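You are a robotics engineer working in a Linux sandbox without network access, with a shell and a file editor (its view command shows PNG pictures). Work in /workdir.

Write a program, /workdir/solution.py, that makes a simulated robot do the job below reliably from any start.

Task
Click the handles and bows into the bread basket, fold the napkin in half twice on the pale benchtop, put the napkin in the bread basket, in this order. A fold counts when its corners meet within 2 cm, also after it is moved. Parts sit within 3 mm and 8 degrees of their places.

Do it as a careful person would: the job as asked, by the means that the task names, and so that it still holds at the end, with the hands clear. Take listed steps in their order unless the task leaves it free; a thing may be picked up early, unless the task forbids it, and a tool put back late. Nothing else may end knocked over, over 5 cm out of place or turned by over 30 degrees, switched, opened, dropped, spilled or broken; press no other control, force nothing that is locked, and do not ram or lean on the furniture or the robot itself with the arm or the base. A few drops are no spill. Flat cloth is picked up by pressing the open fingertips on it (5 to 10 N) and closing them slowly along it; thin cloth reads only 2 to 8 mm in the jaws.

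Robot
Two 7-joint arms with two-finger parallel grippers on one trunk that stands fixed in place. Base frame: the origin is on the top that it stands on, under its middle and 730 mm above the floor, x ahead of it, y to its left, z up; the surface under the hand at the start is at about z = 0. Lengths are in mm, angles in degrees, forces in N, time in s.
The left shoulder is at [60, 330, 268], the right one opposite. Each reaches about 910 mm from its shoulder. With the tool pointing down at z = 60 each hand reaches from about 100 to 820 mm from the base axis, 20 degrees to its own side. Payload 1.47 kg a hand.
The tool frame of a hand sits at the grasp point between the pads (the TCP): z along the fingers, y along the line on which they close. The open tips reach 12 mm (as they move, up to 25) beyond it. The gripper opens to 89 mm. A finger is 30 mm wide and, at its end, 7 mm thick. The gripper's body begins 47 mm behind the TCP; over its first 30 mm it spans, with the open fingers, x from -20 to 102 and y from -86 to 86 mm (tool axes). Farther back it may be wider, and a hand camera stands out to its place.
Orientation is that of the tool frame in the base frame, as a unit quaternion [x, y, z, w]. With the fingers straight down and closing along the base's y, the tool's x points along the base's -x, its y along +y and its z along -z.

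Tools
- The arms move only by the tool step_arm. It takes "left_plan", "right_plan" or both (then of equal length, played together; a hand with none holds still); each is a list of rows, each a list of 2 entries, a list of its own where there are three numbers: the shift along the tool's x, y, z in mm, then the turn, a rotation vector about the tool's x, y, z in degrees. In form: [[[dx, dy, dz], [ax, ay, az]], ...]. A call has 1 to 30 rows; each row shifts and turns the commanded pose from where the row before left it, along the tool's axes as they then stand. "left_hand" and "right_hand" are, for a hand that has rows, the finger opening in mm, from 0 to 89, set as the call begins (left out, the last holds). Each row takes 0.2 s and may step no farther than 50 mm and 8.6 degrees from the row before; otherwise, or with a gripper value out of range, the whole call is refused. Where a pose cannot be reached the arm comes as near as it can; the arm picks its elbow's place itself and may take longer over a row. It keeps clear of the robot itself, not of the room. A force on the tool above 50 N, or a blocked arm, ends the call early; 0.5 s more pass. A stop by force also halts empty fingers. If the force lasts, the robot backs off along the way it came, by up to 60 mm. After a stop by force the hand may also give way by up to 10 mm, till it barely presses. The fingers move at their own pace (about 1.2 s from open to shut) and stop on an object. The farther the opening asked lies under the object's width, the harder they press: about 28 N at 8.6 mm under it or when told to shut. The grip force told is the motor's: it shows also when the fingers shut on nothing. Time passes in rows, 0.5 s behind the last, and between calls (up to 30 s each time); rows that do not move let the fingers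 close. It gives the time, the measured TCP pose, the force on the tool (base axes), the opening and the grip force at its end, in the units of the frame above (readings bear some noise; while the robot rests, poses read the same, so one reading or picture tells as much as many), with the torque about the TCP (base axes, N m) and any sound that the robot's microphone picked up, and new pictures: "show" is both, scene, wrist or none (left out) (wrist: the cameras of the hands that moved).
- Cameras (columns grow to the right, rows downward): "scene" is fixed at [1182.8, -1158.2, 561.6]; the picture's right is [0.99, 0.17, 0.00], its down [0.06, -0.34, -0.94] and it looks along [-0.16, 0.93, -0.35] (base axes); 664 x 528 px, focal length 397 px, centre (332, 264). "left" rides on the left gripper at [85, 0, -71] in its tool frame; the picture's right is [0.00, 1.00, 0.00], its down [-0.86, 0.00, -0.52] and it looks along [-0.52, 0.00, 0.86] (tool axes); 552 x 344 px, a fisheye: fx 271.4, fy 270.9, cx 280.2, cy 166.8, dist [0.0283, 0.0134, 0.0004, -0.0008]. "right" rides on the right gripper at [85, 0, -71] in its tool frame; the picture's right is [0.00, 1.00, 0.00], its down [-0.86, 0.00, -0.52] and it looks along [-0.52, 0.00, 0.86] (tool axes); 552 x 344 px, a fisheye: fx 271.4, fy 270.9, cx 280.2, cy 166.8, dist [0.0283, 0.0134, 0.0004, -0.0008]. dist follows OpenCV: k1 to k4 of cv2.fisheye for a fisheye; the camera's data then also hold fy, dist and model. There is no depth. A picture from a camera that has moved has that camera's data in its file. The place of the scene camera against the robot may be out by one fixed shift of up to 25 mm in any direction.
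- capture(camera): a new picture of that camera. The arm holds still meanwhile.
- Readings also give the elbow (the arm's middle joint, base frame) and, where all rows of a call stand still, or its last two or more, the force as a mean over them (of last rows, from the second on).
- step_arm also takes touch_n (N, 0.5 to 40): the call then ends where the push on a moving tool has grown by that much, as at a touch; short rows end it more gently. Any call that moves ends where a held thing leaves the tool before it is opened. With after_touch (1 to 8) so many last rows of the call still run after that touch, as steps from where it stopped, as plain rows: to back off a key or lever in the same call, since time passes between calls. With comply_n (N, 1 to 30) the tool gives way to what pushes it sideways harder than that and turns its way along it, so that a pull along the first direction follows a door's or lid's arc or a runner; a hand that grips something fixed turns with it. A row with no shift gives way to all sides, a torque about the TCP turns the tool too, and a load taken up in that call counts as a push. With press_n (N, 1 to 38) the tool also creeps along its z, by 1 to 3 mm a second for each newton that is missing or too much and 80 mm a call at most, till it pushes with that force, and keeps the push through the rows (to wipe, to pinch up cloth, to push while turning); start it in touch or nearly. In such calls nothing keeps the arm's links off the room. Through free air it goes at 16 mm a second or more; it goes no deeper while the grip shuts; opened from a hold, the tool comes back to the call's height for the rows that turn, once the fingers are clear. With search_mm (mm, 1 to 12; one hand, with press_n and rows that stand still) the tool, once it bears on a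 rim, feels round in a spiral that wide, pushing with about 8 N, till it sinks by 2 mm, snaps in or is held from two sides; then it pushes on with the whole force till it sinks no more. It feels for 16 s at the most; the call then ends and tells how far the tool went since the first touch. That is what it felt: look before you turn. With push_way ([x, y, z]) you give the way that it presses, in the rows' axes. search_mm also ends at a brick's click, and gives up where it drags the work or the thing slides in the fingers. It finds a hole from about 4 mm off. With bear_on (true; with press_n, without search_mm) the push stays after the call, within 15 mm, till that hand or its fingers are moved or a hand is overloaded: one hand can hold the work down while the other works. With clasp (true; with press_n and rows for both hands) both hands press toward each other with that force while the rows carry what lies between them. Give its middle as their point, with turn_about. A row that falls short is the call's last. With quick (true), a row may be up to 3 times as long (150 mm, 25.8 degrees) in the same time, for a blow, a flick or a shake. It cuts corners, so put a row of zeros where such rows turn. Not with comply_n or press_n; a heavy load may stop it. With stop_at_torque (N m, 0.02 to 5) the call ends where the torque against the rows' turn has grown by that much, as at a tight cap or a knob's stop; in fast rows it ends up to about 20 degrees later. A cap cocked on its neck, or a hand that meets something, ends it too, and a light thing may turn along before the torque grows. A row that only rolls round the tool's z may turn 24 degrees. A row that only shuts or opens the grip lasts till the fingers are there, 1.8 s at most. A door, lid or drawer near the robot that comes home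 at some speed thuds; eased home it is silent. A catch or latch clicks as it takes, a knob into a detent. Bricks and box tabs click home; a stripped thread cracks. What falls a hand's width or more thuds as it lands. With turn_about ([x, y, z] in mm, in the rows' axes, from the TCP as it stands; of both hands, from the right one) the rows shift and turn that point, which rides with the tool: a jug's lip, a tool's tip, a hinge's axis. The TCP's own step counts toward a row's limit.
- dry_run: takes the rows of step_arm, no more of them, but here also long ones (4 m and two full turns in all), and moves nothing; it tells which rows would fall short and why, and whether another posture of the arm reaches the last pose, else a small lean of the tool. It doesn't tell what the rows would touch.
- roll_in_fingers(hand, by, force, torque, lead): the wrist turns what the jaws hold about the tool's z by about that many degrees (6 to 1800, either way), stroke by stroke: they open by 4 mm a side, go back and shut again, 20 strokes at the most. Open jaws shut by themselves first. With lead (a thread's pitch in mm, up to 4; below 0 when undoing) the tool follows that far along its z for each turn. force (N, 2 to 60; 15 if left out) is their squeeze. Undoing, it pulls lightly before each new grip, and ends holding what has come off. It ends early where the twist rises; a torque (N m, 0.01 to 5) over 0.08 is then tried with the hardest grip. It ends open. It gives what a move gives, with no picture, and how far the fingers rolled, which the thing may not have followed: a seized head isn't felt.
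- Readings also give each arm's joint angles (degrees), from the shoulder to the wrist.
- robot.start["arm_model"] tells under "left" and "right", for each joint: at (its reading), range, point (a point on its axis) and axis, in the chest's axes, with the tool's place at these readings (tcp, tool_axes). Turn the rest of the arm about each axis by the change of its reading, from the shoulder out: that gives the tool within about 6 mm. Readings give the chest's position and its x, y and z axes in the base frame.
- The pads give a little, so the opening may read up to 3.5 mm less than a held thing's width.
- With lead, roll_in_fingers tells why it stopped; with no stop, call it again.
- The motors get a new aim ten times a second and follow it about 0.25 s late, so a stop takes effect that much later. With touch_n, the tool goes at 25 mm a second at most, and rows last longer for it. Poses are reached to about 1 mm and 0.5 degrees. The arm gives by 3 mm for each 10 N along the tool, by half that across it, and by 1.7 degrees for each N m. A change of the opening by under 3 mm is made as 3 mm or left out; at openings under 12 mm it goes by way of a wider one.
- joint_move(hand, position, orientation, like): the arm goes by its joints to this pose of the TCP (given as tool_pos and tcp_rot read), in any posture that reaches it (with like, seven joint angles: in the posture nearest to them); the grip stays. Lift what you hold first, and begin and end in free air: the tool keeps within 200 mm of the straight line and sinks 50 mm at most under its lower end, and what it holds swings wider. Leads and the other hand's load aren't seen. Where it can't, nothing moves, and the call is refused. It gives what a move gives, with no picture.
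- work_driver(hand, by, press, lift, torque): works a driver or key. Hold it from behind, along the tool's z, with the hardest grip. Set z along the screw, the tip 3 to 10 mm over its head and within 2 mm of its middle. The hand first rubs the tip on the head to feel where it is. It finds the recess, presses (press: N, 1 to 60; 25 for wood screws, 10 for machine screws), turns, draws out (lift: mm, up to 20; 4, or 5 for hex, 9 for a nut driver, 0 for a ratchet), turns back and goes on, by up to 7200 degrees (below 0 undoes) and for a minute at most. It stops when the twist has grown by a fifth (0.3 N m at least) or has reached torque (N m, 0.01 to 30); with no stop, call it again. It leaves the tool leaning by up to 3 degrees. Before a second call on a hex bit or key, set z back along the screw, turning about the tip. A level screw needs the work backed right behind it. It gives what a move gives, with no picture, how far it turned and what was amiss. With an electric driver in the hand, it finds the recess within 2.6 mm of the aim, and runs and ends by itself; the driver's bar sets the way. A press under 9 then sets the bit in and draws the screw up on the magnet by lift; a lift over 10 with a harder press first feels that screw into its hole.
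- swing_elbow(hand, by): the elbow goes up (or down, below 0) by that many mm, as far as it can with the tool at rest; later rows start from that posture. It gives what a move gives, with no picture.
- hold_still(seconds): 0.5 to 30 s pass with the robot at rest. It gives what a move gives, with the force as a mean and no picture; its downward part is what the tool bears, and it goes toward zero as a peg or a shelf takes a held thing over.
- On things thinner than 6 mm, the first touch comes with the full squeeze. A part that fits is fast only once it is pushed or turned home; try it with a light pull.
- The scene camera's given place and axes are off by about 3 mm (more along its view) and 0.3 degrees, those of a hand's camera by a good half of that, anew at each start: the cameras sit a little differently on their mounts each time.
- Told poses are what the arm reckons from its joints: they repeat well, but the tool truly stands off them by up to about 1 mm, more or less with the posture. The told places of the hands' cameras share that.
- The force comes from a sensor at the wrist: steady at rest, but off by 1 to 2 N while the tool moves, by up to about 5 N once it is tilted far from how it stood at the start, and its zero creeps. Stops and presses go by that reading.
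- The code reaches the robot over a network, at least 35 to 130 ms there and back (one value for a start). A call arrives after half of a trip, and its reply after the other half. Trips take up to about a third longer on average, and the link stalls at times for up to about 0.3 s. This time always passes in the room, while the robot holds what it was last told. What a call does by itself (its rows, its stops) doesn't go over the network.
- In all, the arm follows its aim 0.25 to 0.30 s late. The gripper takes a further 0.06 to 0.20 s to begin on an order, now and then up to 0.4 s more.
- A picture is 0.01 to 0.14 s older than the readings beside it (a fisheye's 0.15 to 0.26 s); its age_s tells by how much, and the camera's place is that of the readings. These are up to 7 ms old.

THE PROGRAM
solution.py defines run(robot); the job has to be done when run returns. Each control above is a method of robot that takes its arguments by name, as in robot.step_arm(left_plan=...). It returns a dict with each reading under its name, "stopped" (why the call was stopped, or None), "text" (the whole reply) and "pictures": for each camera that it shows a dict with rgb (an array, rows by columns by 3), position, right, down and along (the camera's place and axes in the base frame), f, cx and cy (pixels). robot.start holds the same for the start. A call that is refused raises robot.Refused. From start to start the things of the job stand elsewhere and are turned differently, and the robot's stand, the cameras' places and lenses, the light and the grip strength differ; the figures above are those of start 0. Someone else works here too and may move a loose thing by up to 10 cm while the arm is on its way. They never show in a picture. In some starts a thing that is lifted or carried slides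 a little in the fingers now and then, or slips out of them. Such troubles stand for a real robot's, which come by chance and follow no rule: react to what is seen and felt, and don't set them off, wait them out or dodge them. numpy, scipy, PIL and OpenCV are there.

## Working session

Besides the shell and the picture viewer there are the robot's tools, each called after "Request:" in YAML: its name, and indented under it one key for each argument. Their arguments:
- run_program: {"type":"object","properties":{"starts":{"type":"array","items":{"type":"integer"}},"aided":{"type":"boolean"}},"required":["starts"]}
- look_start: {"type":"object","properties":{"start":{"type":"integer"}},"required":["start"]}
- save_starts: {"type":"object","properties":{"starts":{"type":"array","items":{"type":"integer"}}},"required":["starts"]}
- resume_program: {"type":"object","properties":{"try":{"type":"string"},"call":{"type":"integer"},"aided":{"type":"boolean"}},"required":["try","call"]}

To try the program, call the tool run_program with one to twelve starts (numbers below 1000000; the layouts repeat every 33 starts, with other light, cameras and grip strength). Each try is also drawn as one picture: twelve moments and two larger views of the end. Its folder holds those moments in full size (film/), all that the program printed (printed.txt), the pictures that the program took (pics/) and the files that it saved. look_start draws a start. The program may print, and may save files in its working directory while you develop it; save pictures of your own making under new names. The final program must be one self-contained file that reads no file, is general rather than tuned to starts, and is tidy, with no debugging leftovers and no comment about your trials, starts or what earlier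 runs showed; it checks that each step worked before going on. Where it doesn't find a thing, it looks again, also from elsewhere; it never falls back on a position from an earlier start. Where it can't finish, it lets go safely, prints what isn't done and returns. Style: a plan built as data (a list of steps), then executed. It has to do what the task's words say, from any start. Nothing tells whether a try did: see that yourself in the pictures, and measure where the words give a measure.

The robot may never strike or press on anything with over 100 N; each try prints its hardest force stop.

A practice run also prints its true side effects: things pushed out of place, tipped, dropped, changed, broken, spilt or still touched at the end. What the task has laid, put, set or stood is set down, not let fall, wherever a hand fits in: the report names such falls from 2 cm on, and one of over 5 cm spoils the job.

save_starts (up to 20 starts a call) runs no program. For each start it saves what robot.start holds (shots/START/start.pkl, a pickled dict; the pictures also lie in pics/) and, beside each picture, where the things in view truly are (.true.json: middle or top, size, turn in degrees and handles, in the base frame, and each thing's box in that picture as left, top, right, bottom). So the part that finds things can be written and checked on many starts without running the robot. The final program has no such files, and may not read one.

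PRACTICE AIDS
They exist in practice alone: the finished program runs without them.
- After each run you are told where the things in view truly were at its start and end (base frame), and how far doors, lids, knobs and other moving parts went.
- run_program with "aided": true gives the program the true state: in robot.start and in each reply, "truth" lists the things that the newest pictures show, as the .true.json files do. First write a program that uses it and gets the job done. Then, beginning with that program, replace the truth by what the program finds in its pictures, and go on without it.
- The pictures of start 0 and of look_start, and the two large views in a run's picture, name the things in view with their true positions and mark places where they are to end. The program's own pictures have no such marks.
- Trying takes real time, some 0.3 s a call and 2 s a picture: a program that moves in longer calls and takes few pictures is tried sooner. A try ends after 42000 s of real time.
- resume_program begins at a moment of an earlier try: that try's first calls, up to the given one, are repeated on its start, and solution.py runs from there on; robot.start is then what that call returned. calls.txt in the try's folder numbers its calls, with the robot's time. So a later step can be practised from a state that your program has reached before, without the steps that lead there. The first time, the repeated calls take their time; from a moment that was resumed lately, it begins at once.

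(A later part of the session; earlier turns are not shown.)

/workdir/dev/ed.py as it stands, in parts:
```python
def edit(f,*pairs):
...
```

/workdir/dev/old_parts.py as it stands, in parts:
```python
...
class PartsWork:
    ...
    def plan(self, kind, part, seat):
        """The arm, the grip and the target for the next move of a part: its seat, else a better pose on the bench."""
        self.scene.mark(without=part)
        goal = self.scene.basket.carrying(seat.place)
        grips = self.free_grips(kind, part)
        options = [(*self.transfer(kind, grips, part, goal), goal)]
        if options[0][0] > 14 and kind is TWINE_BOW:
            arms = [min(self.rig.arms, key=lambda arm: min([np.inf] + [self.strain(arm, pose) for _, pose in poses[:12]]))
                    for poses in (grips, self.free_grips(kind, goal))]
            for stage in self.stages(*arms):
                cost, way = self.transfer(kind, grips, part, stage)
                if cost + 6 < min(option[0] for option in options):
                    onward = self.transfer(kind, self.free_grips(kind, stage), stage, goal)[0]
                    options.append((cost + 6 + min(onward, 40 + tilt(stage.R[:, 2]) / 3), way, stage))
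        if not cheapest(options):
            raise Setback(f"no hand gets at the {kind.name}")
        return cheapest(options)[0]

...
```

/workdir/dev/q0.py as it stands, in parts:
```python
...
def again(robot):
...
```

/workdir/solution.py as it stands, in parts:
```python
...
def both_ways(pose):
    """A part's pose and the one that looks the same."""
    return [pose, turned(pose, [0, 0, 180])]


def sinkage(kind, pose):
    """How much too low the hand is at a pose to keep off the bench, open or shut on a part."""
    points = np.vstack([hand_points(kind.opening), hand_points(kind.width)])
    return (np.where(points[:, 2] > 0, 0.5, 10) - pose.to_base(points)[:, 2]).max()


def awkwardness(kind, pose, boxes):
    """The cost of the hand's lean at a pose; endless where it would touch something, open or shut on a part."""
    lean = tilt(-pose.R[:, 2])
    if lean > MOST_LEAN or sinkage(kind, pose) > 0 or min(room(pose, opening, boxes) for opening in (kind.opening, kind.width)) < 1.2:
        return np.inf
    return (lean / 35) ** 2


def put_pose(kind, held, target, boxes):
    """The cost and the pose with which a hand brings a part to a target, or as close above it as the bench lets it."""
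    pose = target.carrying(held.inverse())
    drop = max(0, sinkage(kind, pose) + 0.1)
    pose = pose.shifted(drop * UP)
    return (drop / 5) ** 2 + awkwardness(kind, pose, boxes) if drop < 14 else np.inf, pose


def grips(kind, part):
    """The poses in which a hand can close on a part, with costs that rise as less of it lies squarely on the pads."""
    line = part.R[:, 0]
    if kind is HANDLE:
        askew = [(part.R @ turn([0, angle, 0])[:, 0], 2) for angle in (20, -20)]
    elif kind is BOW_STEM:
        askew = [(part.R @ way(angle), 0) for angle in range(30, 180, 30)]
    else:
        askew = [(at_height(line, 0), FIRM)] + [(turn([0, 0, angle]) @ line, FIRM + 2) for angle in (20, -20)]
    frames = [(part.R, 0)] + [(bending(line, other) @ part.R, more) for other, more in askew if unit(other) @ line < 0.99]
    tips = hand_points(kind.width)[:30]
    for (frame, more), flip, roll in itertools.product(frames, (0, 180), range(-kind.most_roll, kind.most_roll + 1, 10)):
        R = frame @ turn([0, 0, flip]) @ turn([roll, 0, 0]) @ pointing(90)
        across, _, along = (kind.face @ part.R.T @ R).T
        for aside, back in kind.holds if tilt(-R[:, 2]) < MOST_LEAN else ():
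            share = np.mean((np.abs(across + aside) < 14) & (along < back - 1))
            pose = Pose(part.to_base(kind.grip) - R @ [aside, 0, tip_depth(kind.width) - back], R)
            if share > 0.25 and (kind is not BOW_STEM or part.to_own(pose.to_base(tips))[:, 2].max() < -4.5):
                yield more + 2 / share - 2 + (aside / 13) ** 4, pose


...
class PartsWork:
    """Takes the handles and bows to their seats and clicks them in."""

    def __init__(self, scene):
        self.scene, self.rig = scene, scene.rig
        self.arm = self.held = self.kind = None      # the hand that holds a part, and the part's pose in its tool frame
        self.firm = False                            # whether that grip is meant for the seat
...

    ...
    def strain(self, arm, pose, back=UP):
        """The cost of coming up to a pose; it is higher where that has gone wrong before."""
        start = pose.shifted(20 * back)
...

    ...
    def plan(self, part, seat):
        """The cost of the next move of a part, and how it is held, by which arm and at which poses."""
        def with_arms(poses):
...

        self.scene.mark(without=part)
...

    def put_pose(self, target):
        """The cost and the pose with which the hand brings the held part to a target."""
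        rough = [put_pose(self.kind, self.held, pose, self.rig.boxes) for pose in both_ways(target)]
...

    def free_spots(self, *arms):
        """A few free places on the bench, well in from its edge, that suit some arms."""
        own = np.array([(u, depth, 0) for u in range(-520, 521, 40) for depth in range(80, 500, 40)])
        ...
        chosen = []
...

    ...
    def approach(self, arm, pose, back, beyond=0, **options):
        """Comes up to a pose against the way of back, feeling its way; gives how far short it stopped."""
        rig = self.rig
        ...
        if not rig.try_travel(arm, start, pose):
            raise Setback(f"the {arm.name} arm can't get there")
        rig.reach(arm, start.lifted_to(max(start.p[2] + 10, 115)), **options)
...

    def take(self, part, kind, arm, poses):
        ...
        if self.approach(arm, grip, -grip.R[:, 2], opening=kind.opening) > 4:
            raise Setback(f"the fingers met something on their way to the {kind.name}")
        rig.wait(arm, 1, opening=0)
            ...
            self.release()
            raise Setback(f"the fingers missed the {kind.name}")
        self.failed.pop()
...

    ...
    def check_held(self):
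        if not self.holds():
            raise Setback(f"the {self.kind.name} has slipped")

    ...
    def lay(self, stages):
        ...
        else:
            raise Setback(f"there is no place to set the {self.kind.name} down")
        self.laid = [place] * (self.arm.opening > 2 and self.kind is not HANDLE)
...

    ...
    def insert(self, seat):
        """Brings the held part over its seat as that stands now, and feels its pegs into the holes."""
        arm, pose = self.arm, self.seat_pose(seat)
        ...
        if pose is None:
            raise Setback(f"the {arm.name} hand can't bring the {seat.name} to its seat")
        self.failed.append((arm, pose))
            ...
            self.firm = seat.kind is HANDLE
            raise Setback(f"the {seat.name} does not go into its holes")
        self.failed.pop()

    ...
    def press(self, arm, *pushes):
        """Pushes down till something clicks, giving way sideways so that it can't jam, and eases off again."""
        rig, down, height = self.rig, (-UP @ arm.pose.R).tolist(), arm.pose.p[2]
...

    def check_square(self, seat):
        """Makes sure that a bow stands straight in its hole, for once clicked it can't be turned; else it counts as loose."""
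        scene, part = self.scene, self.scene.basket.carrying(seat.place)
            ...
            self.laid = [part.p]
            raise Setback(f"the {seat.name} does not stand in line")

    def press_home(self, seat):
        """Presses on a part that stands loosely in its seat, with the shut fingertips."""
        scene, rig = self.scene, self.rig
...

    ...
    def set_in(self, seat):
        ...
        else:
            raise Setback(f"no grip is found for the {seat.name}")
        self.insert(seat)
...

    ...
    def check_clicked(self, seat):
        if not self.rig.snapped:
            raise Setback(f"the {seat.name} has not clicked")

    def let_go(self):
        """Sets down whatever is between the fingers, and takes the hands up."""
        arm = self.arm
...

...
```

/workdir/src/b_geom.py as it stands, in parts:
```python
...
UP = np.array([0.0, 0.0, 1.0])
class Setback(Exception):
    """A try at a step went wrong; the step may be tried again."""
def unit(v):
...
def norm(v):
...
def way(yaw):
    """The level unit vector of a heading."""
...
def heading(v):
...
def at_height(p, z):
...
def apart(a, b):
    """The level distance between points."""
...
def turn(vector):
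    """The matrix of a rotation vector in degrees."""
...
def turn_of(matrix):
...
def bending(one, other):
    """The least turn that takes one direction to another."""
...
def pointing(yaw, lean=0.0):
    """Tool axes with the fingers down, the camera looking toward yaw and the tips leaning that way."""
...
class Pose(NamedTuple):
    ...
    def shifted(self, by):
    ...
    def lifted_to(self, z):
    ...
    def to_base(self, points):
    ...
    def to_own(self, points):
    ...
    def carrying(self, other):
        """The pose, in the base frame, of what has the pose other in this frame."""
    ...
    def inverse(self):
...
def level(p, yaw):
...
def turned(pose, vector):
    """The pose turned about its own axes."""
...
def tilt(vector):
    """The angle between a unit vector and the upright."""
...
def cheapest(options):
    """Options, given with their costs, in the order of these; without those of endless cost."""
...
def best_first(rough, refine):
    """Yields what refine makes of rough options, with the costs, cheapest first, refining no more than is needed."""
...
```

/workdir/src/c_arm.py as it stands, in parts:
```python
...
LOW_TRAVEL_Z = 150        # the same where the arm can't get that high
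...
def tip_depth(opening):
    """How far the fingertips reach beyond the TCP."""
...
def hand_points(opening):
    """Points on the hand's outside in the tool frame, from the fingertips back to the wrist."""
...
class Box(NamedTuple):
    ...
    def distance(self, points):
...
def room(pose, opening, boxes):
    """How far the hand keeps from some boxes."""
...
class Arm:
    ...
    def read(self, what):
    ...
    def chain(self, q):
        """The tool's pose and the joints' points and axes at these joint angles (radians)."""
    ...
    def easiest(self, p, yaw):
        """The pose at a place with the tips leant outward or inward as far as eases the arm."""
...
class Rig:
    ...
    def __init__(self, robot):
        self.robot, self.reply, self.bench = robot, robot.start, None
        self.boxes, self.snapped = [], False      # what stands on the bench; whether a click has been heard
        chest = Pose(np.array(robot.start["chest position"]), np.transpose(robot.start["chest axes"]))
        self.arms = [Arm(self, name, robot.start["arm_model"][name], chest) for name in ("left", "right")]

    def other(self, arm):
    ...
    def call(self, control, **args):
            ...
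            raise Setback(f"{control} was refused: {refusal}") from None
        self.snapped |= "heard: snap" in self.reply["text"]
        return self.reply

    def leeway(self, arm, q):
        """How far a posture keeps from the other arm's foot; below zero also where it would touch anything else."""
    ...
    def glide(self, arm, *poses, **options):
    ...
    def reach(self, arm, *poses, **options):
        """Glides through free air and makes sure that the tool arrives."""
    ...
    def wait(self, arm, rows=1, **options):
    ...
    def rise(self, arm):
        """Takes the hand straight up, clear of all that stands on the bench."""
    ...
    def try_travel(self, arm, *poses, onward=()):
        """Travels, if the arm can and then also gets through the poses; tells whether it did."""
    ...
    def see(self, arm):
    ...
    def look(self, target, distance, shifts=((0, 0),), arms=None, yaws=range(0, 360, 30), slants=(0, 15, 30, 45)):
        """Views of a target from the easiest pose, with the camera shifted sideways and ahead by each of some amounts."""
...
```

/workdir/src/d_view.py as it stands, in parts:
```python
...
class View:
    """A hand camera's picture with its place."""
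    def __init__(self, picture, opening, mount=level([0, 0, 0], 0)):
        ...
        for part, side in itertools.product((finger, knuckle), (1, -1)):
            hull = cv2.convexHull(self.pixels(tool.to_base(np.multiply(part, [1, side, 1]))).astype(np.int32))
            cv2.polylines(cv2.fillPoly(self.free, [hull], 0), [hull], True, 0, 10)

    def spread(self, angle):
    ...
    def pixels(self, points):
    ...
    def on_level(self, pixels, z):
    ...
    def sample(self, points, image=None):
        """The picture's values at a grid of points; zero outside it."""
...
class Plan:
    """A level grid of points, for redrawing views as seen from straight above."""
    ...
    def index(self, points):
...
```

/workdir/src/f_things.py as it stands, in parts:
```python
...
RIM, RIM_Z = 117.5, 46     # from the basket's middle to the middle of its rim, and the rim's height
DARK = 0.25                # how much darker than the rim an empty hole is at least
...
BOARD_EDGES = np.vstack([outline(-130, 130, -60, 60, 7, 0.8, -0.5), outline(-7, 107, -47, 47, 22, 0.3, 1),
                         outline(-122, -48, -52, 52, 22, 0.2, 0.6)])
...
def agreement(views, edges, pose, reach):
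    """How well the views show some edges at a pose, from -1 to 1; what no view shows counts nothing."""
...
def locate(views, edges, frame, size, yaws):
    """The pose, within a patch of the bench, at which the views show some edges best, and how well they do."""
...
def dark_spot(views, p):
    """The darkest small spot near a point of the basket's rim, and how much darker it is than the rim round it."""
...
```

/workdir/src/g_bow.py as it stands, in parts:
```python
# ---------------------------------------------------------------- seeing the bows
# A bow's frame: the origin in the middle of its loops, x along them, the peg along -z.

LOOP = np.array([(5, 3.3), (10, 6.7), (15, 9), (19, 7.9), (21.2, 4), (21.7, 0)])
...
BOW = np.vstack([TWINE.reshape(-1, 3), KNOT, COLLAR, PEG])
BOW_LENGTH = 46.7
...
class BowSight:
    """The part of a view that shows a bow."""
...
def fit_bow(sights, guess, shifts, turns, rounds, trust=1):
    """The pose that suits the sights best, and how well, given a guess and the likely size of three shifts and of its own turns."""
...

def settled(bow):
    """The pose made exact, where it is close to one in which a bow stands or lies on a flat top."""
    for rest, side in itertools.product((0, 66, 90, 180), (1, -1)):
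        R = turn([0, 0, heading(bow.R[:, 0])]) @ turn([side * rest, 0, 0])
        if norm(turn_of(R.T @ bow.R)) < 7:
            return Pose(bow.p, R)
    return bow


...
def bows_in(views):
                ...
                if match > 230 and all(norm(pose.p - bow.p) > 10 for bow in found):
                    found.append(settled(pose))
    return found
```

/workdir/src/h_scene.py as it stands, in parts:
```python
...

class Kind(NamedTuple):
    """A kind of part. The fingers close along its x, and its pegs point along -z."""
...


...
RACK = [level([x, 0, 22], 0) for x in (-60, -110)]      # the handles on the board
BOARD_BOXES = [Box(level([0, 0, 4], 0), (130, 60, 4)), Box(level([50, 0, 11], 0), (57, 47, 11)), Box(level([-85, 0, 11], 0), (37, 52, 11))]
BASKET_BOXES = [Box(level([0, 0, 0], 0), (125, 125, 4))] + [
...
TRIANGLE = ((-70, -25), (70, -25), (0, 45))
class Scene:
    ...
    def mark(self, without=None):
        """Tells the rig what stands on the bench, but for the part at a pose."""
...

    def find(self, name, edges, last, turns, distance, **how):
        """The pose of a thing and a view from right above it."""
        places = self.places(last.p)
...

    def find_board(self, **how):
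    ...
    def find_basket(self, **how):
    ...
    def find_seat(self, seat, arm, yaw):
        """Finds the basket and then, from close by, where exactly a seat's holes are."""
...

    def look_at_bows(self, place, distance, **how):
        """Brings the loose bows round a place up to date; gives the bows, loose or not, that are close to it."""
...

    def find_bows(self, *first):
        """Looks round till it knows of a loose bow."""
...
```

View /tmp/m.png

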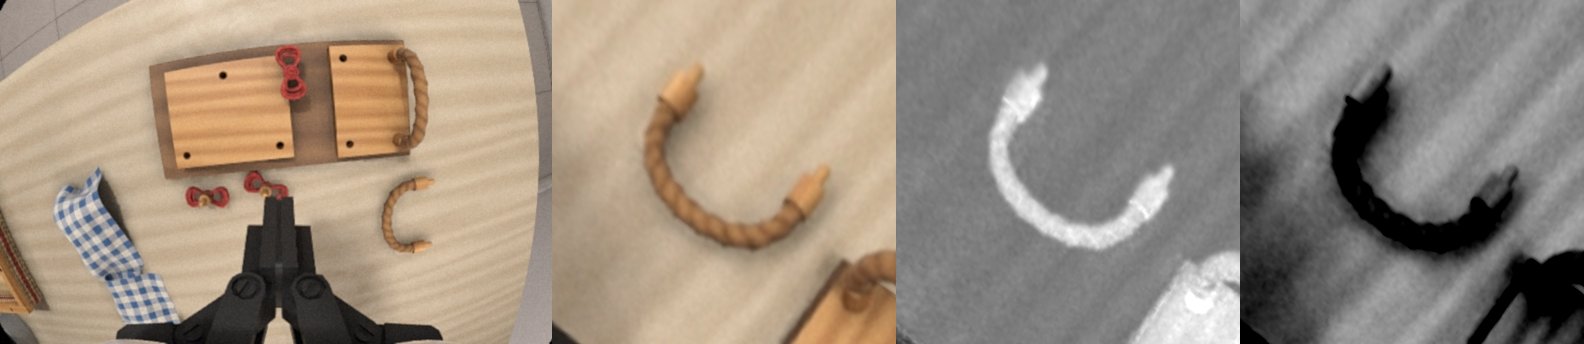

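```bash
cd /workdir && cat > /tmp/a.py <<'E'
exec(open('dev/off.py').read())
L=pickle.load(open('runs/102_start142/log.pkl','rb'))
v=View(L[19]['pic'],L[19]['o'],Pose(*L[19]['mount']))
for yaw in (39,219):
    P=Plan(level([615,-463,7],yaw),(110,80),0.5)
    t=v.sample(P.points,v.tones)[...,0]; m=t>(np.median(t)+np.percentile(t,97))/2
    print(yaw,np.median(t),np.percentile(t,97))
    if yaw==39:
      for r in range(0,m.shape[0],8):
        d=np.flatnonzero(np.diff(np.r_[0,m[r],0]))*0.5-55
        print(r*0.5-40,d)
E
python3 /tmp/a.py; cat dev/mockparts.py | head -60; cat dev/ed.py; grep -n "HANDLE\|TWINE_BOW\|SEATS\|seat\b" src/m_napkin.py src/x_steps.py
```

```text
39 0.16628629 0.42243004
-40.0 []
-36.0 []
-32.0 [-43.5 -38.   36.5  42.5]
-28.0 [-44.  -37.5  36.   43.5]
-24.0 [-48.  -35.   33.5  46.5]
-20.0 [-48.  -32.5  33.   47. ]
-16.0 [-48.  -32.   33.5  48. ]
-12.0 [-47.5 -32.   33.5  47.5]
-8.0 [-46.  -32.   34.5  47. ]
-4.0 [-45.  -34.5  35.5  45. ]
0.0 [-43.5 -34.5  34.5  44.5]
4.0 [-42.  -33.   33.5  44.5]
8.0 [-41.5 -31.   31.5  43. ]
12.0 [-38.5 -27.5  27.5  41. ]
16.0 [-35.  -20.5  21.   39. ]
20.0 [-31.   -8.    8.5  34.5]
24.0 [-24.5  28. ]
28.0 [-16.5  17.5]
32.0 []
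36.0 []
40.0 []
219 0.16628629 0.42243004
exec(open('/workdir/dev/mock.py').read())
import sys
TB=pickle.load(open('/workdir/dev/truebows.pkl','rb'))
for n in map(int,sys.argv[1:]):
    m,rig,ts=mock(n); sc=Scene(rig); sc.board,sc.basket=ts.board,ts.basket; c=rig.bench.to_own(ts.napkin_at); sc.heap=Box(rig.bench.carrying(level([c[0],c[1],0],0)),(60,150,40)); sc.mark()
    world=[Pose(*b) for b in TB[n]]; W=PartsWork(sc)
    locate=lambda views,edges,*a:(ts.board if edges is BOARD_EDGES else ts.basket,0.7)
    bows_in=lambda views:list(world)
    W.measure=lambda:None; dark_spot=lambda v,p:(p,1)
    def take(part,kind,arm,poses):
        m.grip=kind.width; print(' ',kind.name[0],arm.name[0],'t%.0f l%.0f'%(tilt(part.R[:,2]),tilt(-poses[0].R[:,2])*np.sign(-poses[0].R[2,0])),len(poses),end=';'); PartsWork.take(W,part,kind,arm,poses); world[:]=[b for b in world if b is not part]
    def release():
        b=W.arm.pose.carrying(W.held)
        if b.p[2]<40: print('lay t%.0f z%.0f'%(tilt(b.R[:,2]),b.p[2]),rig.bench.to_own(b.p)[:2].round(),end=';'); world.append(lying(b.p,heading(np.cross(UP,b.R[:,2]))+180 if 0 else heading(b.R[:,0]),np.sign(b.R[2,1])*(180 if tilt(b.R[:,2])>110 else 90 if tilt(b.R[:,2])>80 else 66)))
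        elif W.kind is HANDLE: rig.snapped=True
        else: world.append(sc.basket.carrying(SEATS[len(sc.filled)].place))
        PartsWork.release(W)
    def press(arm,*p):
        PartsWork.press(W,arm,*p)
        if len(p)>1: rig.snapped=True; world.pop()
    def approach(arm,pose,back,beyond=0,**k):
        try: PartsWork.approach(W,arm,pose,back,**k)
        except Setback:
            print('AP',arm.name,rig.bench.to_own(pose.p).round(),round(tilt(-pose.R[:,2])),W.strain(arm,pose),arm.strain(arm.above(pose.shifted(20*back),pose),pose.shifted(20*back),pose)); raise
        return 0
    W.feel_in=lambda pose,axes:approach(W.arm,pose,UP)==0; W.approach=approach; W.press=press; W.take=take; W.release=release; t0=time.time()
    import io; o=io.StringIO()
    with contextlib.redirect_stdout(o): left=execute(parts_steps(W))
    print(' '.join(x.split('done:')[0] for x in o.getvalue().split('\n')),end=''); print(n,'left',len(left),'t %.0f'%m.s['t'],'calls',m.calls,'cpu %.0f'%(time.time()-t0))
def edit(f,*pairs):
    s=open(f).read()
    for a,b in pairs:
        assert a in s,a
        s=s.replace(a,b)
    open(f,'w').write(s)
src/x_steps.py:13:    return [Step(f"click in the {seat.name}", functools.partial(parts.click_in, seat),
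src/x_steps.py:14:                 functools.partial(parts.check_clicked, seat), parts.recover, tries=10) for seat in SEATS]
```

```bash
cd /workdir && cp src/k_parts.py dev/old_parts2.py && cp src/h_scene.py dev/old_scene2.py && cat > /tmp/e.py <<'E'
exec(open('dev/ed.py').read())
edit('src/c_arm.py',
('''        self.boxes, self.snapped = [], False      # what stands on the bench; whether a click has been heard
''','''        self.boxes, self.snapped = [], False      # what stands on the bench; whether a click has been heard
        self.losses = []                          # where the hands were when a thing last left them
'''),
('''        self.snapped |= "heard: snap" in self.reply["text"]
''','''        self.snapped |= "heard: snap" in self.reply["text"]
        if "left the tool" in str(self.reply["stopped"]):
            self.losses = [arm.pose.p for arm in self.arms if not arm.parked]
'''))
edit('src/d_view.py',
('''            hull = cv2.convexHull(self.pixels(tool.to_base(np.multiply(part, [1, side, 1]))).astype(np.int32))
            cv2.polylines(cv2.fillPoly(self.free, [hull], 0), [hull], True, 0, 10)
''','''            self.hide(tool.to_base(np.multiply(part, [1, side, 1])))

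    def hide(self, points):
        """Leaves out the part of the picture that some points span."""
        hull = cv2.convexHull(self.pixels(points).astype(np.int32))
        cv2.polylines(cv2.fillPoly(self.free, [hull], 0), [hull], True, 0, 10)
'''))
edit('src/g_bow.py',
('''def settled(bow):
    """The pose made exact, where it is close to one in which a bow stands or lies on a flat top."""
    for rest, side in itertools.product((0, 66, 90, 180), (1, -1)):
        R = turn([0, 0, heading(bow.R[:, 0])]) @ turn([side * rest, 0, 0])
        if norm(turn_of(R.T @ bow.R)) < 7:
            return Pose(bow.p, R)
    return bow
''','''def settled(part, *tilts):
    """The pose made exact, where it is close to one of the tilts at which the part stands or lies on a flat top."""
    for rest, side in itertools.product(tilts, (1, -1)):
        R = turn([0, 0, heading(part.R[:, 0])]) @ turn([side * rest, 0, 0])
        if norm(turn_of(R.T @ part.R)) < 7:
            return Pose(part.p, R)
    return part
'''),
('found.append(settled(pose))','found.append(settled(pose, 0, 66, 90, 180))'),
('''# ---------------------------------------------------------------- seeing the bows
# A bow's frame: the origin in the middle of its loops, x along them, the peg along -z.
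''','''# ---------------------------------------------------------------- seeing the loose parts
# A part's frame has x along it and the pegs along -z; its origin lies amid a bow's loops, or between a handle's feet.
'''))
s=open('src/g_bow.py').read().rstrip('\n')+'''


def arch_edges():
    """The edges of a handle that lies with its top toward y."""
    rope = [((40, 34.5, 0) * way(angle) + (0, -8, 7), unit((34.5, 40, 0) * way(angle)), 5.3) for angle in range(3, 180, 6)]
    feet = [((x, y, 7), way(0), radius) for x in (-40, 40) for y, radius in ((-10, 7), (-14, 7), (-18, 7), (-26, 3.5), (-30, 3.5))]
    ends = [((x, -33, 7), way(90), 0) for x in (-41, -39, 39, 41)]
    return np.array([(*p + side * radius * normal, *-side * normal, 1, -0.5 * (radius == 5.3))
                     for p, normal, radius in rope + feet + ends for side in ((1, -1) if radius else (-1,))])


ARCH_EDGES = arch_edges()
ARCH = np.array([(x, y, z) for x in (-47, 47) for y, z in ((-7, 0), (7, 0), (0, -11), (-5, 54), (5, 54))])
HANDLE_REST = 93      # the tilt at which a handle lies


def handle_at(views, flat):
    """The pose of a handle that lies near a level pose, maybe aslant, and how well it suits the views."""
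    def fit(x):
        for step in (4, 2):
            best = optimize.minimize(lambda x: -agreement(views, ARCH_EDGES, turned(flat, x[3:]).shifted(x[:3]), step), x,
                                     method="Nelder-Mead", options=dict(initial_simplex=x + 2 * step * np.eye(7, 6), maxfev=400))
            x = best.x
        return turned(flat, x[3:]).shifted(x[:3]), -best.fun

    pose, score = max((fit(np.array([0, 0, z, 0, 0, 0])) for z in (0, 12, 24)), key=lambda found: found[1])
    return settled(pose.carrying(Pose(np.array([0, -22, 7]), turn([-90, 0, 0]))), HANDLE_REST), score
'''
open('src/g_bow.py','w').write(s+'\n\n')

s=open('src/h_scene.py').read()
a=s.index('class Kind'); b=s.index('BOARD_BOXES =')
s=s[:a]+'''class Grip(NamedTuple):
    """A way to hold a part, in the part's frame."""
    point: tuple          # where the fingers take it
    turns: list           # that take x to a line on which they may close, with their costs
    most_roll: int        # how far the hand may be rolled about that line against the pegs
    width: float          # the jaws read up to a quarter less
    opening: float        # with which they come and go
    face: np.ndarray      # points round the grip on which a pad may bear
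    holds: list           # where the point may lie on the pads: off their middle and back from their tips
    under: float = np.inf      # the height that the fingertips have to stay under


class Kind(NamedTuple):
    name: str
    grips: list           # the best first
    shape: np.ndarray     # points on its outside
    rests: dict           # the tilts at which it may be let go on the bench, with their costs
    pegs: list            # where they begin
    doubt: tuple          # how far they may be off when it is held: along the rim and across it

    @property
    def box(self):
        return Box(level((self.shape.max(0) + self.shape.min(0)) / 2, 0), np.ptp(self.shape, axis=0) / 2)


FIRM = 4      # the cost of a grip that just bears setting a part in
STALK = np.outer((-4, -2, 0, 2, 4), UP)
BY_TOP = Grip((0, 0, 48.5), [(turn([angle, 0, 0]) @ turn([0, 0, 90]), abs(angle) / 10) for angle in (0, 20, -20)], 40,
              11, 34, np.zeros((1, 3)), [(0, 14)])
BY_FOOT = Grip((40, 0, 10), [(np.eye(3), 0)], 120, 14, 30, STALK, list(itertools.product((0, 6, -6, 10, -10), (8, 6.5, 5, 3.5))))
BY_LOOPS = Grip((0, 0, 0), [(np.eye(3), 0)], 180, BOW_LENGTH, 58, np.array([(0, y, z) for y in range(-9, 10, 2) for z in (-3, -1, 1, 3)]),
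                list(itertools.product((0, 6, -6, 11, -11, 15, -15), (8, 6.5, 5, 3.5, 2, 0, -2))))
BY_STEM = Grip((0, 0, -8), [(turn([0, 0, angle]), FIRM) for angle in range(0, 180, 30)], 180, 12, 24, STALK,
               list(itertools.product((0, 12, -12), (8, 5, 2, 0))), under=-4.5)
HANDLE = Kind("handle", [BY_TOP, BY_FOOT], ARCH, {HANDLE_REST: 0}, [(-40, 0, 0), (40, 0, 0)], (6, 3.5))
TWINE_BOW = Kind("bow", [BY_LOOPS, BY_STEM], BOW, {66: 0, 78: 0, 90: 1, 100: 10, 180: 30}, [(0, 0, -12)], (3, 5))
PEG_LENGTH = 11


class Seat:
    def __init__(self, name, kind, place):
        self.name, self.kind, self.place = name, kind, place      # place: of its part, in the basket's frame


SEATS = [Seat(f"{name} handle", HANDLE, level([x, 0, RIM_Z], 90)) for name, x in (("left", RIM), ("right", -RIM))] + [
    Seat(f"{name} bow", TWINE_BOW, level([x, RIM, RIM_Z + 12], 0)) for name, x in (("left", 70), ("middle", 0), ("right", -70))]
RACK = [level([x, 0, 22], 90) for x in (-60, -110)]      # the handles on the board
'''+s[b:]
s=s.replace('''    def find(self, name, edges, last, turns, distance, **how):
        """The pose of a thing and a view from right above it."""''','''    def find(self, name, edges, last, turns, distance, **how):
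        """The pose of a thing and a view from right above it."""''')
s=s.replace('''    def look_at_bows(self''','''    def find_racked(self, **how):
        """Finds the board, and drops a handle from the list where both of its holes are seen to be empty."""
        views = self.find_board(**how)
        self.racked = [place for place in self.racked
                       if min(dark_spot(views, p)[1] for p in self.board.carrying(place).to_base(HANDLE.pegs)) < DARK]
        self.mark()

    def find_fallen_handle(self, *first):
        places = self.places(*first, self.board.p, self.basket.p)
        for _ in range(14):
            place = places.pop(0) if places else self.board.p
            with contextlib.suppress(Setback):
                views = self.rig.look(place, 280, TRIANGLE)
                for view, seat in itertools.product(views, self.filled):
                    view.hide(self.basket.carrying(seat.place).to_base(seat.kind.shape))
                guesses = [locate([view], ARCH_EDGES, level(place, 0), (480, 480), np.arange(0, 360, 10))[0] for view in views]
                handle, score = max((handle_at(views, guess) for guess in guesses), key=lambda found: found[1])
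                if score > 0.45 and apart(handle.p, place) < 70:
                    return handle
                places[:0] = [at_height(handle.p, 0)] if score > 0.45 else []
        raise Setback("the fallen handle is nowhere to be seen")

    def look_at_bows(self''')
open('src/h_scene.py','w').write(s)
E
python3 /tmp/e.py && cat > src/k_parts.py <<'E'
# ---------------------------------------------------------------- handling the handles and bows

MOST_LEAN = 63            # of the hand
SIDE_GRIP = Pose(np.array([0, 18, 12]), pointing(-90, 40))      # the hand, in the frame of a part that it takes up from its side
SPOTS = np.mgrid[-14:14.1:0.5, -10:10.1:0.5].reshape(2, -1).T   # where holes may be, along and across the rim, against their seen place


def lying(kind, p, yaw, roll):
    """The pose of a part that lies on the bench."""
    R = turn([0, 0, yaw]) @ turn([roll, 0, 0])
    return Pose(at_height(p, 1.5 - (kind.shape @ R[2]).min()), R)


def both_ways(pose):
    """A part's pose and the one that looks the same."""
    return [pose, turned(pose, [0, 0, 180])]


def sinkage(grip, pose):
    """How much too low the hand is at a pose to keep off the bench, open or shut on a part."""
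    points = np.vstack([hand_points(grip.opening), hand_points(grip.width)])
    return (np.where(points[:, 2] > 0, 0.5, 10) - pose.to_base(points)[:, 2]).max()


def awkwardness(grip, pose, boxes):
    """The cost of the hand's lean at a pose; endless where it would touch something, open or shut on a part."""
    lean = tilt(-pose.R[:, 2])
    if lean > MOST_LEAN or sinkage(grip, pose) > 0 or min(room(pose, opening, boxes) for opening in (grip.opening, grip.width)) < 1.2:
        return np.inf
    return (lean / 35) ** 2


def put_pose(grip, held, target, boxes):
    """The cost and the pose with which a hand brings a part to a target, or as close above it as the bench lets it."""
    pose = target.carrying(held.inverse())
    drop = max(0, sinkage(grip, pose) + 0.1)
    pose = pose.shifted(drop * UP)
    return (drop / 5) ** 2 + awkwardness(grip, pose, boxes) if drop < 14 else np.inf, pose


def grip_poses(grip, part):
    """The poses in which a hand can close on a part, with costs that rise as less of it lies squarely on the pads."""
    frames = [(part.R @ R, cost) for R, cost in grip.turns]
    line = part.R[:, 0]
    askew = [(at_height(line, 0), FIRM)] + [(turn([0, 0, angle]) @ line, FIRM + 2) for angle in (20, -20)]
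    frames += [(bending(line, other) @ part.R, cost) for other, cost in askew if len(grip.turns) == 1 and unit(other) @ line < 0.99]
    tips = hand_points(grip.width)[:30]
    for (frame, more), flip, roll in itertools.product(frames, (0, 180), range(-grip.most_roll, grip.most_roll + 1, 10)):
        R = frame @ turn([0, 0, flip]) @ turn([roll, 0, 0]) @ pointing(90)
        across, _, along = (grip.face @ part.R.T @ R).T
        for aside, back in grip.holds if tilt(-R[:, 2]) < MOST_LEAN else ():
            share = np.mean((np.abs(across + aside) < 14) & (along < back - 1))
            pose = Pose(part.to_base(grip.point) - R @ [aside, 0, tip_depth(grip.width) - back], R)
            if share > 0.25 and part.to_own(pose.to_base(tips))[:, 2].max() < grip.under:
                yield more + 2 / share - 2 + (aside / 13) ** 4, pose


class PartsWork:
    """Takes the handles and bows to their seats and clicks them in."""

    def __init__(self, scene):
        self.scene, self.rig = scene, scene.rig
        self.arm = self.kind = self.grip = None      # the hand that holds a part, and how
        self.held = None                             # the part's pose in its tool frame
        self.firm = False                            # whether that grip is meant for the seat
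        self.laid = []                               # where a part was last let go
        self.failed = []                             # the arms and poses with which a move went wrong

    # ---- planning

    def strain(self, arm, pose, back=UP):
        """The cost of coming up to a pose; it is higher where that has gone wrong before."""
        start = pose.shifted(20 * back)
        failures = sum(one is arm and norm(other.p - pose.p) < 20 and norm(turn_of(other.R.T @ pose.R)) < 15 for one, other in self.failed)
        return arm.strain(start.lifted_to(LOW_TRAVEL_Z), start, pose) + 4 * failures if failures < 3 else np.inf

    def ways(self, grip, part, seat):
        """The costs of taking a part to its seat, or to some place on the bench; with the hand's poses on the way."""
        seated = [(0, target, self.rig.boxes) for target in both_ways(self.scene.basket.carrying(seat.place))]
        laid = [(8 + cost, target, ()) for roll, cost in seat.kind.rests.items() for target in both_ways(lying(seat.kind, part.p, 0, roll))]
        best = {}
        for cost, pose in cheapest(grip_poses(grip, part)):
            lean, held = awkwardness(grip, pose, self.rig.boxes), pose.inverse().carrying(part)
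            for more, target, boxes in seated * int(cost < FIRM) + laid if np.isfinite(lean) else ():
                key = pose.R.tobytes(), target.R.tobytes(), bool(boxes)
                if tilt(-target.R @ held.R[2]) < MOST_LEAN and cost + lean + more < best.get(key, [np.inf])[0]:
                    putting, put = put_pose(grip, held, target, boxes)
                    option = cost + lean + more + putting, [pose, put] if boxes else [pose]
                    best[key] = min(best.get(key, option), option, key=lambda option: option[0])
        return best.values()

    def plan(self, part, seat):
        """The cost of the next move of a part, and how it is held, by which arm and at which poses."""
        def with_arms(poses):
            return [(sum(map(self.strain, (arm, arm), poses, (-poses[0].R[:, 2], UP))), (arm, poses)) for arm in self.rig.arms]

        self.scene.mark(without=part)
        for more, grip in zip((0, 50), seat.kind.grips):
            for cost, (arm, poses) in best_first(self.ways(grip, part, seat), with_arms):
                return cost + more, grip, arm, poses
        return np.inf, None, None, None

    def put_pose(self, target):
        """The cost and the pose with which the hand brings the held part to a target."""
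        rough = [put_pose(self.grip, self.held, pose, self.rig.boxes) for pose in both_ways(target)]
        return next(best_first(rough, lambda pose: [(self.strain(self.arm, pose), pose)]), (np.inf, None))

    def seat_pose(self, seat):
        return self.put_pose(self.scene.basket.carrying(seat.place))[1] if self.firm else None

    def free_spots(self, *arms):
        """A few free places on the bench, well in from its edge, that suit some arms."""
        own = np.array([(u, depth, 0) for u in range(-520, 521, 40) for depth in range(80, 500, 40)])
        spots = self.rig.bench.to_base(own)
        free = np.min([box.distance(spots) for box in self.rig.boxes], 0)
        costs = sum((apart(spots, arm.base) / 100 - 4.7) ** 2 for arm in arms)
        costs += (np.maximum(0, 130 - free) / 30) ** 2 + (np.maximum(0, 220 - own[:, 1]) / 50) ** 2
        chosen = []
        for spot in spots[np.argsort(costs + 1000 * (free < 55))]:
            if len(chosen) < 4 and all(apart(spot, other) > 90 for other in chosen):
                chosen.append(spot)
        return chosen

    def stages(self, seat):
        """Yields places, with the hand's poses, at which to lay the held part so that it can best go on to its seat."""
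        kind, goals = seat.kind, both_ways(self.scene.basket.carrying(seat.place))
        taker = min(self.rig.arms, key=lambda arm: min(self.strain(arm, goal.carrying(SIDE_GRIP)) for goal in goals))

        def with_rests(place):
            return [(more + cost, (place[0], pose)) for roll, more in kind.rests.items()
                    for cost, pose in [self.put_pose(lying(kind, *place, roll))]]

        places = itertools.product(self.free_spots(self.arm, taker), range(0, 360, 30))
        rough = [(min(30, self.strain(taker, pose) + awkwardness(BY_LOOPS, pose, self.rig.boxes)), place)
                 for place in places for pose in [lying(kind, *place, 90).carrying(SIDE_GRIP).shifted(12 * UP)]]
        return (option for _, option in best_first(rough, with_rests))

    # ---- moves

    def approach(self, arm, pose, back, beyond=0, **options):
        """Comes up to a pose against the way of back, feeling its way; gives how far short it stopped."""
        rig = self.rig
        start = pose.shifted(20 * back)
        if not rig.try_travel(arm, start, pose):
            raise Setback(f"the {arm.name} arm can't get there")
        rig.reach(arm, start.lifted_to(max(start.p[2] + 10, 115)), **options)
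        if not rig.glide(arm, start, stride=5, touch_n=6):
            rig.reach(arm, start)
            rig.glide(arm, pose.shifted(-beyond * back), stride=3, touch_n=3)
        return (arm.pose.p - pose.p) @ back

    def take(self, parts, seat):
        """Takes up the part that is easiest to get at, and gives its pose."""
        rig, kind = self.rig, seat.kind
        plans = cheapest((*self.plan(part, seat), part) for part in parts)
        if not plans:
            raise Setback(f"no hand gets at the {kind.name}" if parts else f"the {kind.name} is not where it was")
        _, grip, arm, (pose, *onward), part = plans[0]
        self.failed.append((arm, pose))
        if self.approach(arm, pose, -pose.R[:, 2], opening=grip.opening) > 4:
            raise Setback(f"the fingers met something on their way to the {kind.name}")
        rig.wait(arm, 1, opening=0)
        self.arm, self.kind, self.grip, self.held, self.firm = arm, kind, grip, arm.pose.inverse().carrying(part), bool(onward)
        if not self.holds():
            self.release()
            raise Setback(f"the fingers missed the {kind.name}")
        self.failed.pop()
        arm.hang = 50 * (kind is HANDLE)
        rig.glide(arm, arm.pose.shifted(20 * UP), stride=5)
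        rig.rise(arm)
        return part

    def holds(self):
        return self.arm is not None and 0.7 * self.grip.width < self.arm.opening < self.grip.width + 5

    def check_held(self):
        if not self.holds():
            raise Setback(f"the {self.kind.name} has slipped")

    def measure(self):
        """Looks whether a bow has slid in the fingers; what the camera can tell is the part across its line of sight."""
        self.check_held()
        if self.grip is BY_LOOPS:
            tool, view = self.arm.pose, self.rig.see(self.arm)
            bow = tool.carrying(Pose(self.held.p * [1, 0, 1], self.held.R))
            sight = unit(bow.p - view.eye.p)
            shifts = np.array([0.7 * sight, tool.R[:, 1], 4 * np.cross(sight, tool.R[:, 1])])
            bow, match = fit_bow([BowSight(view, bow.p, self.arm.opening)], bow, shifts, (2, 2, 2), 300, trust=6)
            self.held = tool.inverse().carrying(bow)
            self.firm &= match > 170

    def release(self):
        arm, opening, rig = self.arm, self.grip.opening, self.rig
        for _ in range(3):
            rig.wait(arm, 2, opening=opening)
            if arm.opening > opening - 4:
                break
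        self.arm, arm.hang = None, 0
        rig.glide(arm, arm.pose.shifted(25 * UP), stride=8)
        rig.rise(arm)

    def lay(self, stages=()):
        """Sets what the hand holds down at the first of some places that it gets to, or else anyhow."""
        arm = self.arm
        anyhow = ((spot, arm.easiest(spot + (30 + arm.hang) * UP, heading(spot - arm.base))) for spot in self.free_spots(arm))
        for place, pose in itertools.chain(itertools.islice(stages, 4), anyhow):
            with contextlib.suppress(Setback):
                self.approach(arm, pose, UP, beyond=4 + arm.hang)
                break
        else:
            raise Setback(f"there is no place to set the {self.kind.name} down")
        self.laid = [place] if arm.opening > 2 else self.rig.losses[:1]
        self.release()

    def insert(self, seat):
        """Brings the held part over its seat as that stands now, and feels its pegs into the holes."""
        arm, pose = self.arm, self.seat_pose(seat)
        if pose is not None:
            self.scene.find_seat(seat, arm, heading(pose.R[:, 1]) - 90)
            self.measure()
            pose = self.seat_pose(seat)
        if pose is None:
            raise Setback(f"the {arm.name} hand can't bring the {seat.name} to its seat")
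        self.failed.append((arm, pose))
        self.rig.snapped = False
        self.feel_in(pose, seat)
        self.failed.pop()

    def feel_in(self, pose, seat):
        """Dabs the pegs on the rim where the holes are likeliest, till they sink in. Close to its hole, a peg's point dips a little."""
        rig, arm, axes = self.rig, self.arm, (self.scene.basket.R @ seat.place.R).T[:2]

        def dab(spot):
            rim = max(heights[-5:])
            hover = max(rim, pose.p[2] + PEG_LENGTH) + 2.5
            rig.glide(arm, arm.pose.lifted_to(hover), pose.shifted(spot @ axes).lifted_to(hover), stride=10)
            rig.glide(arm, arm.pose.lifted_to(rim - 7), stride=2, touch_n=4)
            self.check_held()
            if rim - arm.pose.p[2] < 5:
                heights.append(arm.pose.p[2])
            return axes @ (arm.pose.p - pose.p), max(0, rim - arm.pose.p[2])

        self.approach(arm, pose.shifted(6 * axes[0]), UP, beyond=6)      # beside the holes, to feel how high the rim is
        self.check_held()
        heights, borne = [arm.pose.p[2]], [0]                            # borne: how far across it the rim has been felt
        odds = (1 + norm(2 * SPOTS / seat.kind.doubt) ** 2) ** -2
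        for _ in range(50 if heights[0] > pose.p[2] - 4 else 0):
            spot = SPOTS[odds.argmax()]
            at, dip = dab(spot)
            off = norm(SPOTS - at)
            if rig.snapped or dip >= 5 and min(borne) - 1.5 < at[1] < max(borne) + 1.5:
                return
            if dip < 5:
                odds *= 0.05 + np.exp(-(dip - 1.6 * np.maximum(0, 1.9 - off)) ** 2 / 0.7)
                odds *= 1 - 0.7 * (np.minimum(off, norm(SPOTS - spot)) < 0.7)
                borne += [at[1]] * int(dip < 0.7)
            elif dab(at + [5, 0])[1] < 3:
                odds *= 0.002 + np.exp(-off ** 2)
                borne.append(at[1])
            else:                                                        # past the rim's edge
                odds *= 0.002 + (np.sign(at[1]) * (at[1] - SPOTS[:, 1]) > 7)
        self.firm = False
        raise Setback(f"the {seat.name} does not go into its holes")

    def press(self, arm, *pushes):
        """Pushes down till something clicks, giving way sideways so that it can't jam, and eases off again."""
        rig, down, height = self.rig, (-UP @ arm.pose.R).tolist(), arm.pose.p[2]
        for push in pushes:
            if not rig.snapped and arm.pose.p[2] > height - 10:
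                rig.wait(arm, 10, press_n=push, comply_n=2, push_way=down)
        rig.wait(arm, 5, press_n=2, comply_n=1, push_way=down)

    def check_square(self, seat):
        """Makes sure that a bow stands straight in its hole, for once clicked it can't be turned; else it counts as loose."""
        scene, part = self.scene, self.scene.basket.carrying(seat.place)
        if not any(norm(bow.p - part.p) < 6 and abs(bow.R[:, 0] @ part.R[:, 1]) < 0.07 and tilt(bow.R[:, 2]) < 15
                   for bow in scene.look_at_bows(part.p, 200)):
            scene.filled.remove(seat)
            self.laid = [part.p]
            raise Setback(f"the {seat.name} does not stand in line")

    def press_home(self, seat):
        """Presses on a part that stands loosely in its seat, with the shut fingertips."""
        scene, rig = self.scene, self.rig
        scene.find_basket()
        if seat.kind is TWINE_BOW:
            self.check_square(seat)
        part = scene.basket.carrying(seat.place)
        scene.mark(without=part)
        top, yaw = part.p + seat.kind.shape[:, 2].max() * UP, heading(part.R[:, 0])
        options = []
        for arm, quarter in itertools.product(rig.arms, range(4)):
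            R = arm.easiest(top + 25 * UP, yaw + 90 * quarter).R
            pose = Pose(top - tip_depth(0) * R[:, 2], R)
            options.append((self.strain(arm, pose) + tilt(-R[:, 2]) / 3 + np.where(room(pose, 0, rig.boxes) < 3, np.inf, 0), arm, pose))
        for _, arm, pose in cheapest(options)[:1]:
            short = self.approach(arm, pose, UP, beyond=6, opening=0)
            if -4 < short < 15:
                self.press(arm, 22, 38, 38)
            elif short < 0 and seat.kind is HANDLE:
                scene.filled.remove(seat)
                self.laid = [part.p]
            rig.rise(arm)

    # ---- steps

    def fetch_handle(self, seat):
        scene = self.scene
        if scene.racked:
            scene.find_racked(arms=[self.plan(scene.board.carrying(scene.racked[0]), seat)[2] or self.rig.arms[0]])
        if scene.racked:
            self.take([scene.board.carrying(scene.racked[0])], seat)
            scene.racked.pop(0)
        else:
            part = self.take(both_ways(scene.find_fallen_handle(*self.laid)), seat)
            self.firm &= part.p[2] < 10 and abs(tilt(part.R[:, 2]) - HANDLE_REST) < 0.1
        self.laid = [] if not scene.racked else self.laid

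    def fetch_bow(self, seat):
        scene = self.scene
        if not self.laid:
            scene.find_bows()
            self.laid = [min(scene.bows, key=lambda bow: self.plan(bow, seat)[0]).p]
        near = [bow for bow in scene.look_at_bows(self.laid.pop(), 200) if any(bow is loose for loose in scene.bows)]
        bow = self.take(near, seat)
        scene.bows = [other for other in scene.bows if other is not bow]

    def set_in(self, seat):
        """A part is set down and taken anew till it is held in a grip in which it can go into its seat."""
        for _ in range(4):
            if not self.holds():
                (self.fetch_handle if seat.kind is HANDLE else self.fetch_bow)(seat)
                self.scene.mark()
                self.measure()
            if self.seat_pose(seat) is not None:
                break
            self.lay(self.stages(seat))
        else:
            raise Setback(f"no grip is found for the {seat.name}")
        self.insert(seat)
        if self.grip is BY_TOP:
            pose = self.arm.pose.shifted(-4 * UP)
            self.press(self.arm, 25)
            if not self.rig.snapped:      # it may have slid in the fingers instead of sinking in
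                self.feel_in(pose, seat)
        self.release()
        self.scene.filled.append(seat)

    def click_in(self, seat):
        if seat not in self.scene.filled:
            self.set_in(seat)
        if not self.rig.snapped:
            self.press_home(seat)
        self.scene.mark()

    def check_clicked(self, seat):
        if not self.rig.snapped:
            raise Setback(f"the {seat.name} has not clicked")

    def let_go(self):
        """Sets down whatever is between the fingers, and takes the hands up."""
        if self.arm is not None and self.arm.opening > 2:
            self.lay()
        self.arm = None
        for arm in self.rig.arms:
            arm.hang = 0
            self.rig.rise(arm)

    def recover(self):
        """Goes on with a part that is still held well; else frees the hand and notes where the part went."""
        if self.holds():
            self.rig.rise(self.arm)
            return
        lost = self.arm is not None and self.arm.opening <= 2
        self.let_go()
        if lost:
            self.laid = [at_height(p, 0) for p in self.rig.losses[:1]]
            if self.kind is TWINE_BOW:
                for place in self.laid:
                    self.scene.look_at_bows(place, 320)
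                self.laid = []


E
cat > /tmp/a.py <<'E'
exec(open('dev/off.py').read())
import time
L=pickle.load(open('runs/102_start142/log.pkl','rb'))
v=View(L[19]['pic'],L[19]['o'],Pose(*L[19]['mount'])); t=time.time()
g,s=locate([v],ARCH_EDGES,level([560,-400,0],0),(480,480),np.arange(0,360,10)); print(g.p,heading(g.R[:,0]),s,time.time()-t)
h,s=handle_at([v],g); print(h.p,heading(h.R[:,0]),tilt(h.R[:,2]),h.to_base([0,0,21.5]),s,time.time()-t)
# false scores and rack test
for run in ('102_start142','102_start100','102_start117','095_start109'):
    L=pickle.load(open(f'runs/{run}/log.pkl','rb')); o=[];r=[]
    for l in L[:22]:
        v=View(l['pic'],l['o'],Pose(*l['mount'])); c=v.on_level(np.array([280,140]),0)
        g,s=locate([v],ARCH_EDGES,level(c,0),(480,480),np.arange(0,360,10)); o.append(round(s,2))
        b=[t for t in l['truth'] if t['name']=='handle board']
        if b and apart(b[0]['centre'],c)<80 and v.eye.p[2]<300:
            B=locate([v],BOARD_EDGES,level(c,0),(500,500),np.arange(0,360,4))[0]
            r.append([[round(float(dark_spot([v],p)[1]),2) for p in B.carrying(k).to_base(HANDLE.pegs)] for k in RACK])
    print(run,np.array(o).tolist(),r)
E
python3 /tmp/a.py
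```

```text
[ 615.7 -462.6    0. ] 37.884621851371044 0.806783019123893 0.14498591423034668
[ 629.9 -479.2    9.4] 38.396596882617864 93.0 [ 616.5 -462.4    8.3] 0.745999285314036 0.3469705581665039
102_start142 [0.16, 0.26, 0.19, 0.18, 0.3, 0.26, 0.21, 0.28, 0.31, 0.13, 0.21, 0.31, 0.22, 0.24, 0.21, 0.28, 0.3, 0.32, 0.23, 0.8, 0.34, 0.24] [[[0.16, 0.17], [0.29, 0.18]], [[0.19, 0.16], [0.0, 0.17]], [[0.96, 0.77], [0.27, 0.14]]]
102_start100 [0.23, 0.27, 0.26, 0.21, 0.32, 0.17, 0.28, 0.28, 0.27, 0.24, 0.24, 0.29, 0.09, 0.21, 0.23, 0.25, 0.2, 0.24, 0.22, 0.21, 0.21, 0.23] [[[0.18, 0.13], [0.27, 0.18]], [[0.14, 0.13], [0.0, 0.13]]]
102_start117 [0.15, 0.23, 0.23, 0.18, 0.21, 0.29, 0.2, 0.31, 0.28, 0.2, 0.19, 0.31, 0.19, 0.22, 0.25, 0.2, 0.22, 0.26, 0.22, 0.3, 0.29, 0.25] [[[0.11, 0.19], [0.14, 0.0]], [[0.13, 0.19], [0.2, 0.0]], [[0.9, 0.0], [0.21, 0.0]]]
095_start109 [0.13, 0.27, 0.28, 0.27, 0.3, 0.3, 0.17, 0.3, 0.21, 0.16, 0.27, 0.2, 0.13, 0.27, 0.22, 0.26, 0.15, 0.35, 0.19, 0.2, 0.27, 0.24] [[[0.17, 0.15], [0.17, 0.14]], [[0.19, 0.18], [0.0, 0.13]], [[1.12, 0.81], [0.0, 0.16]]]
```

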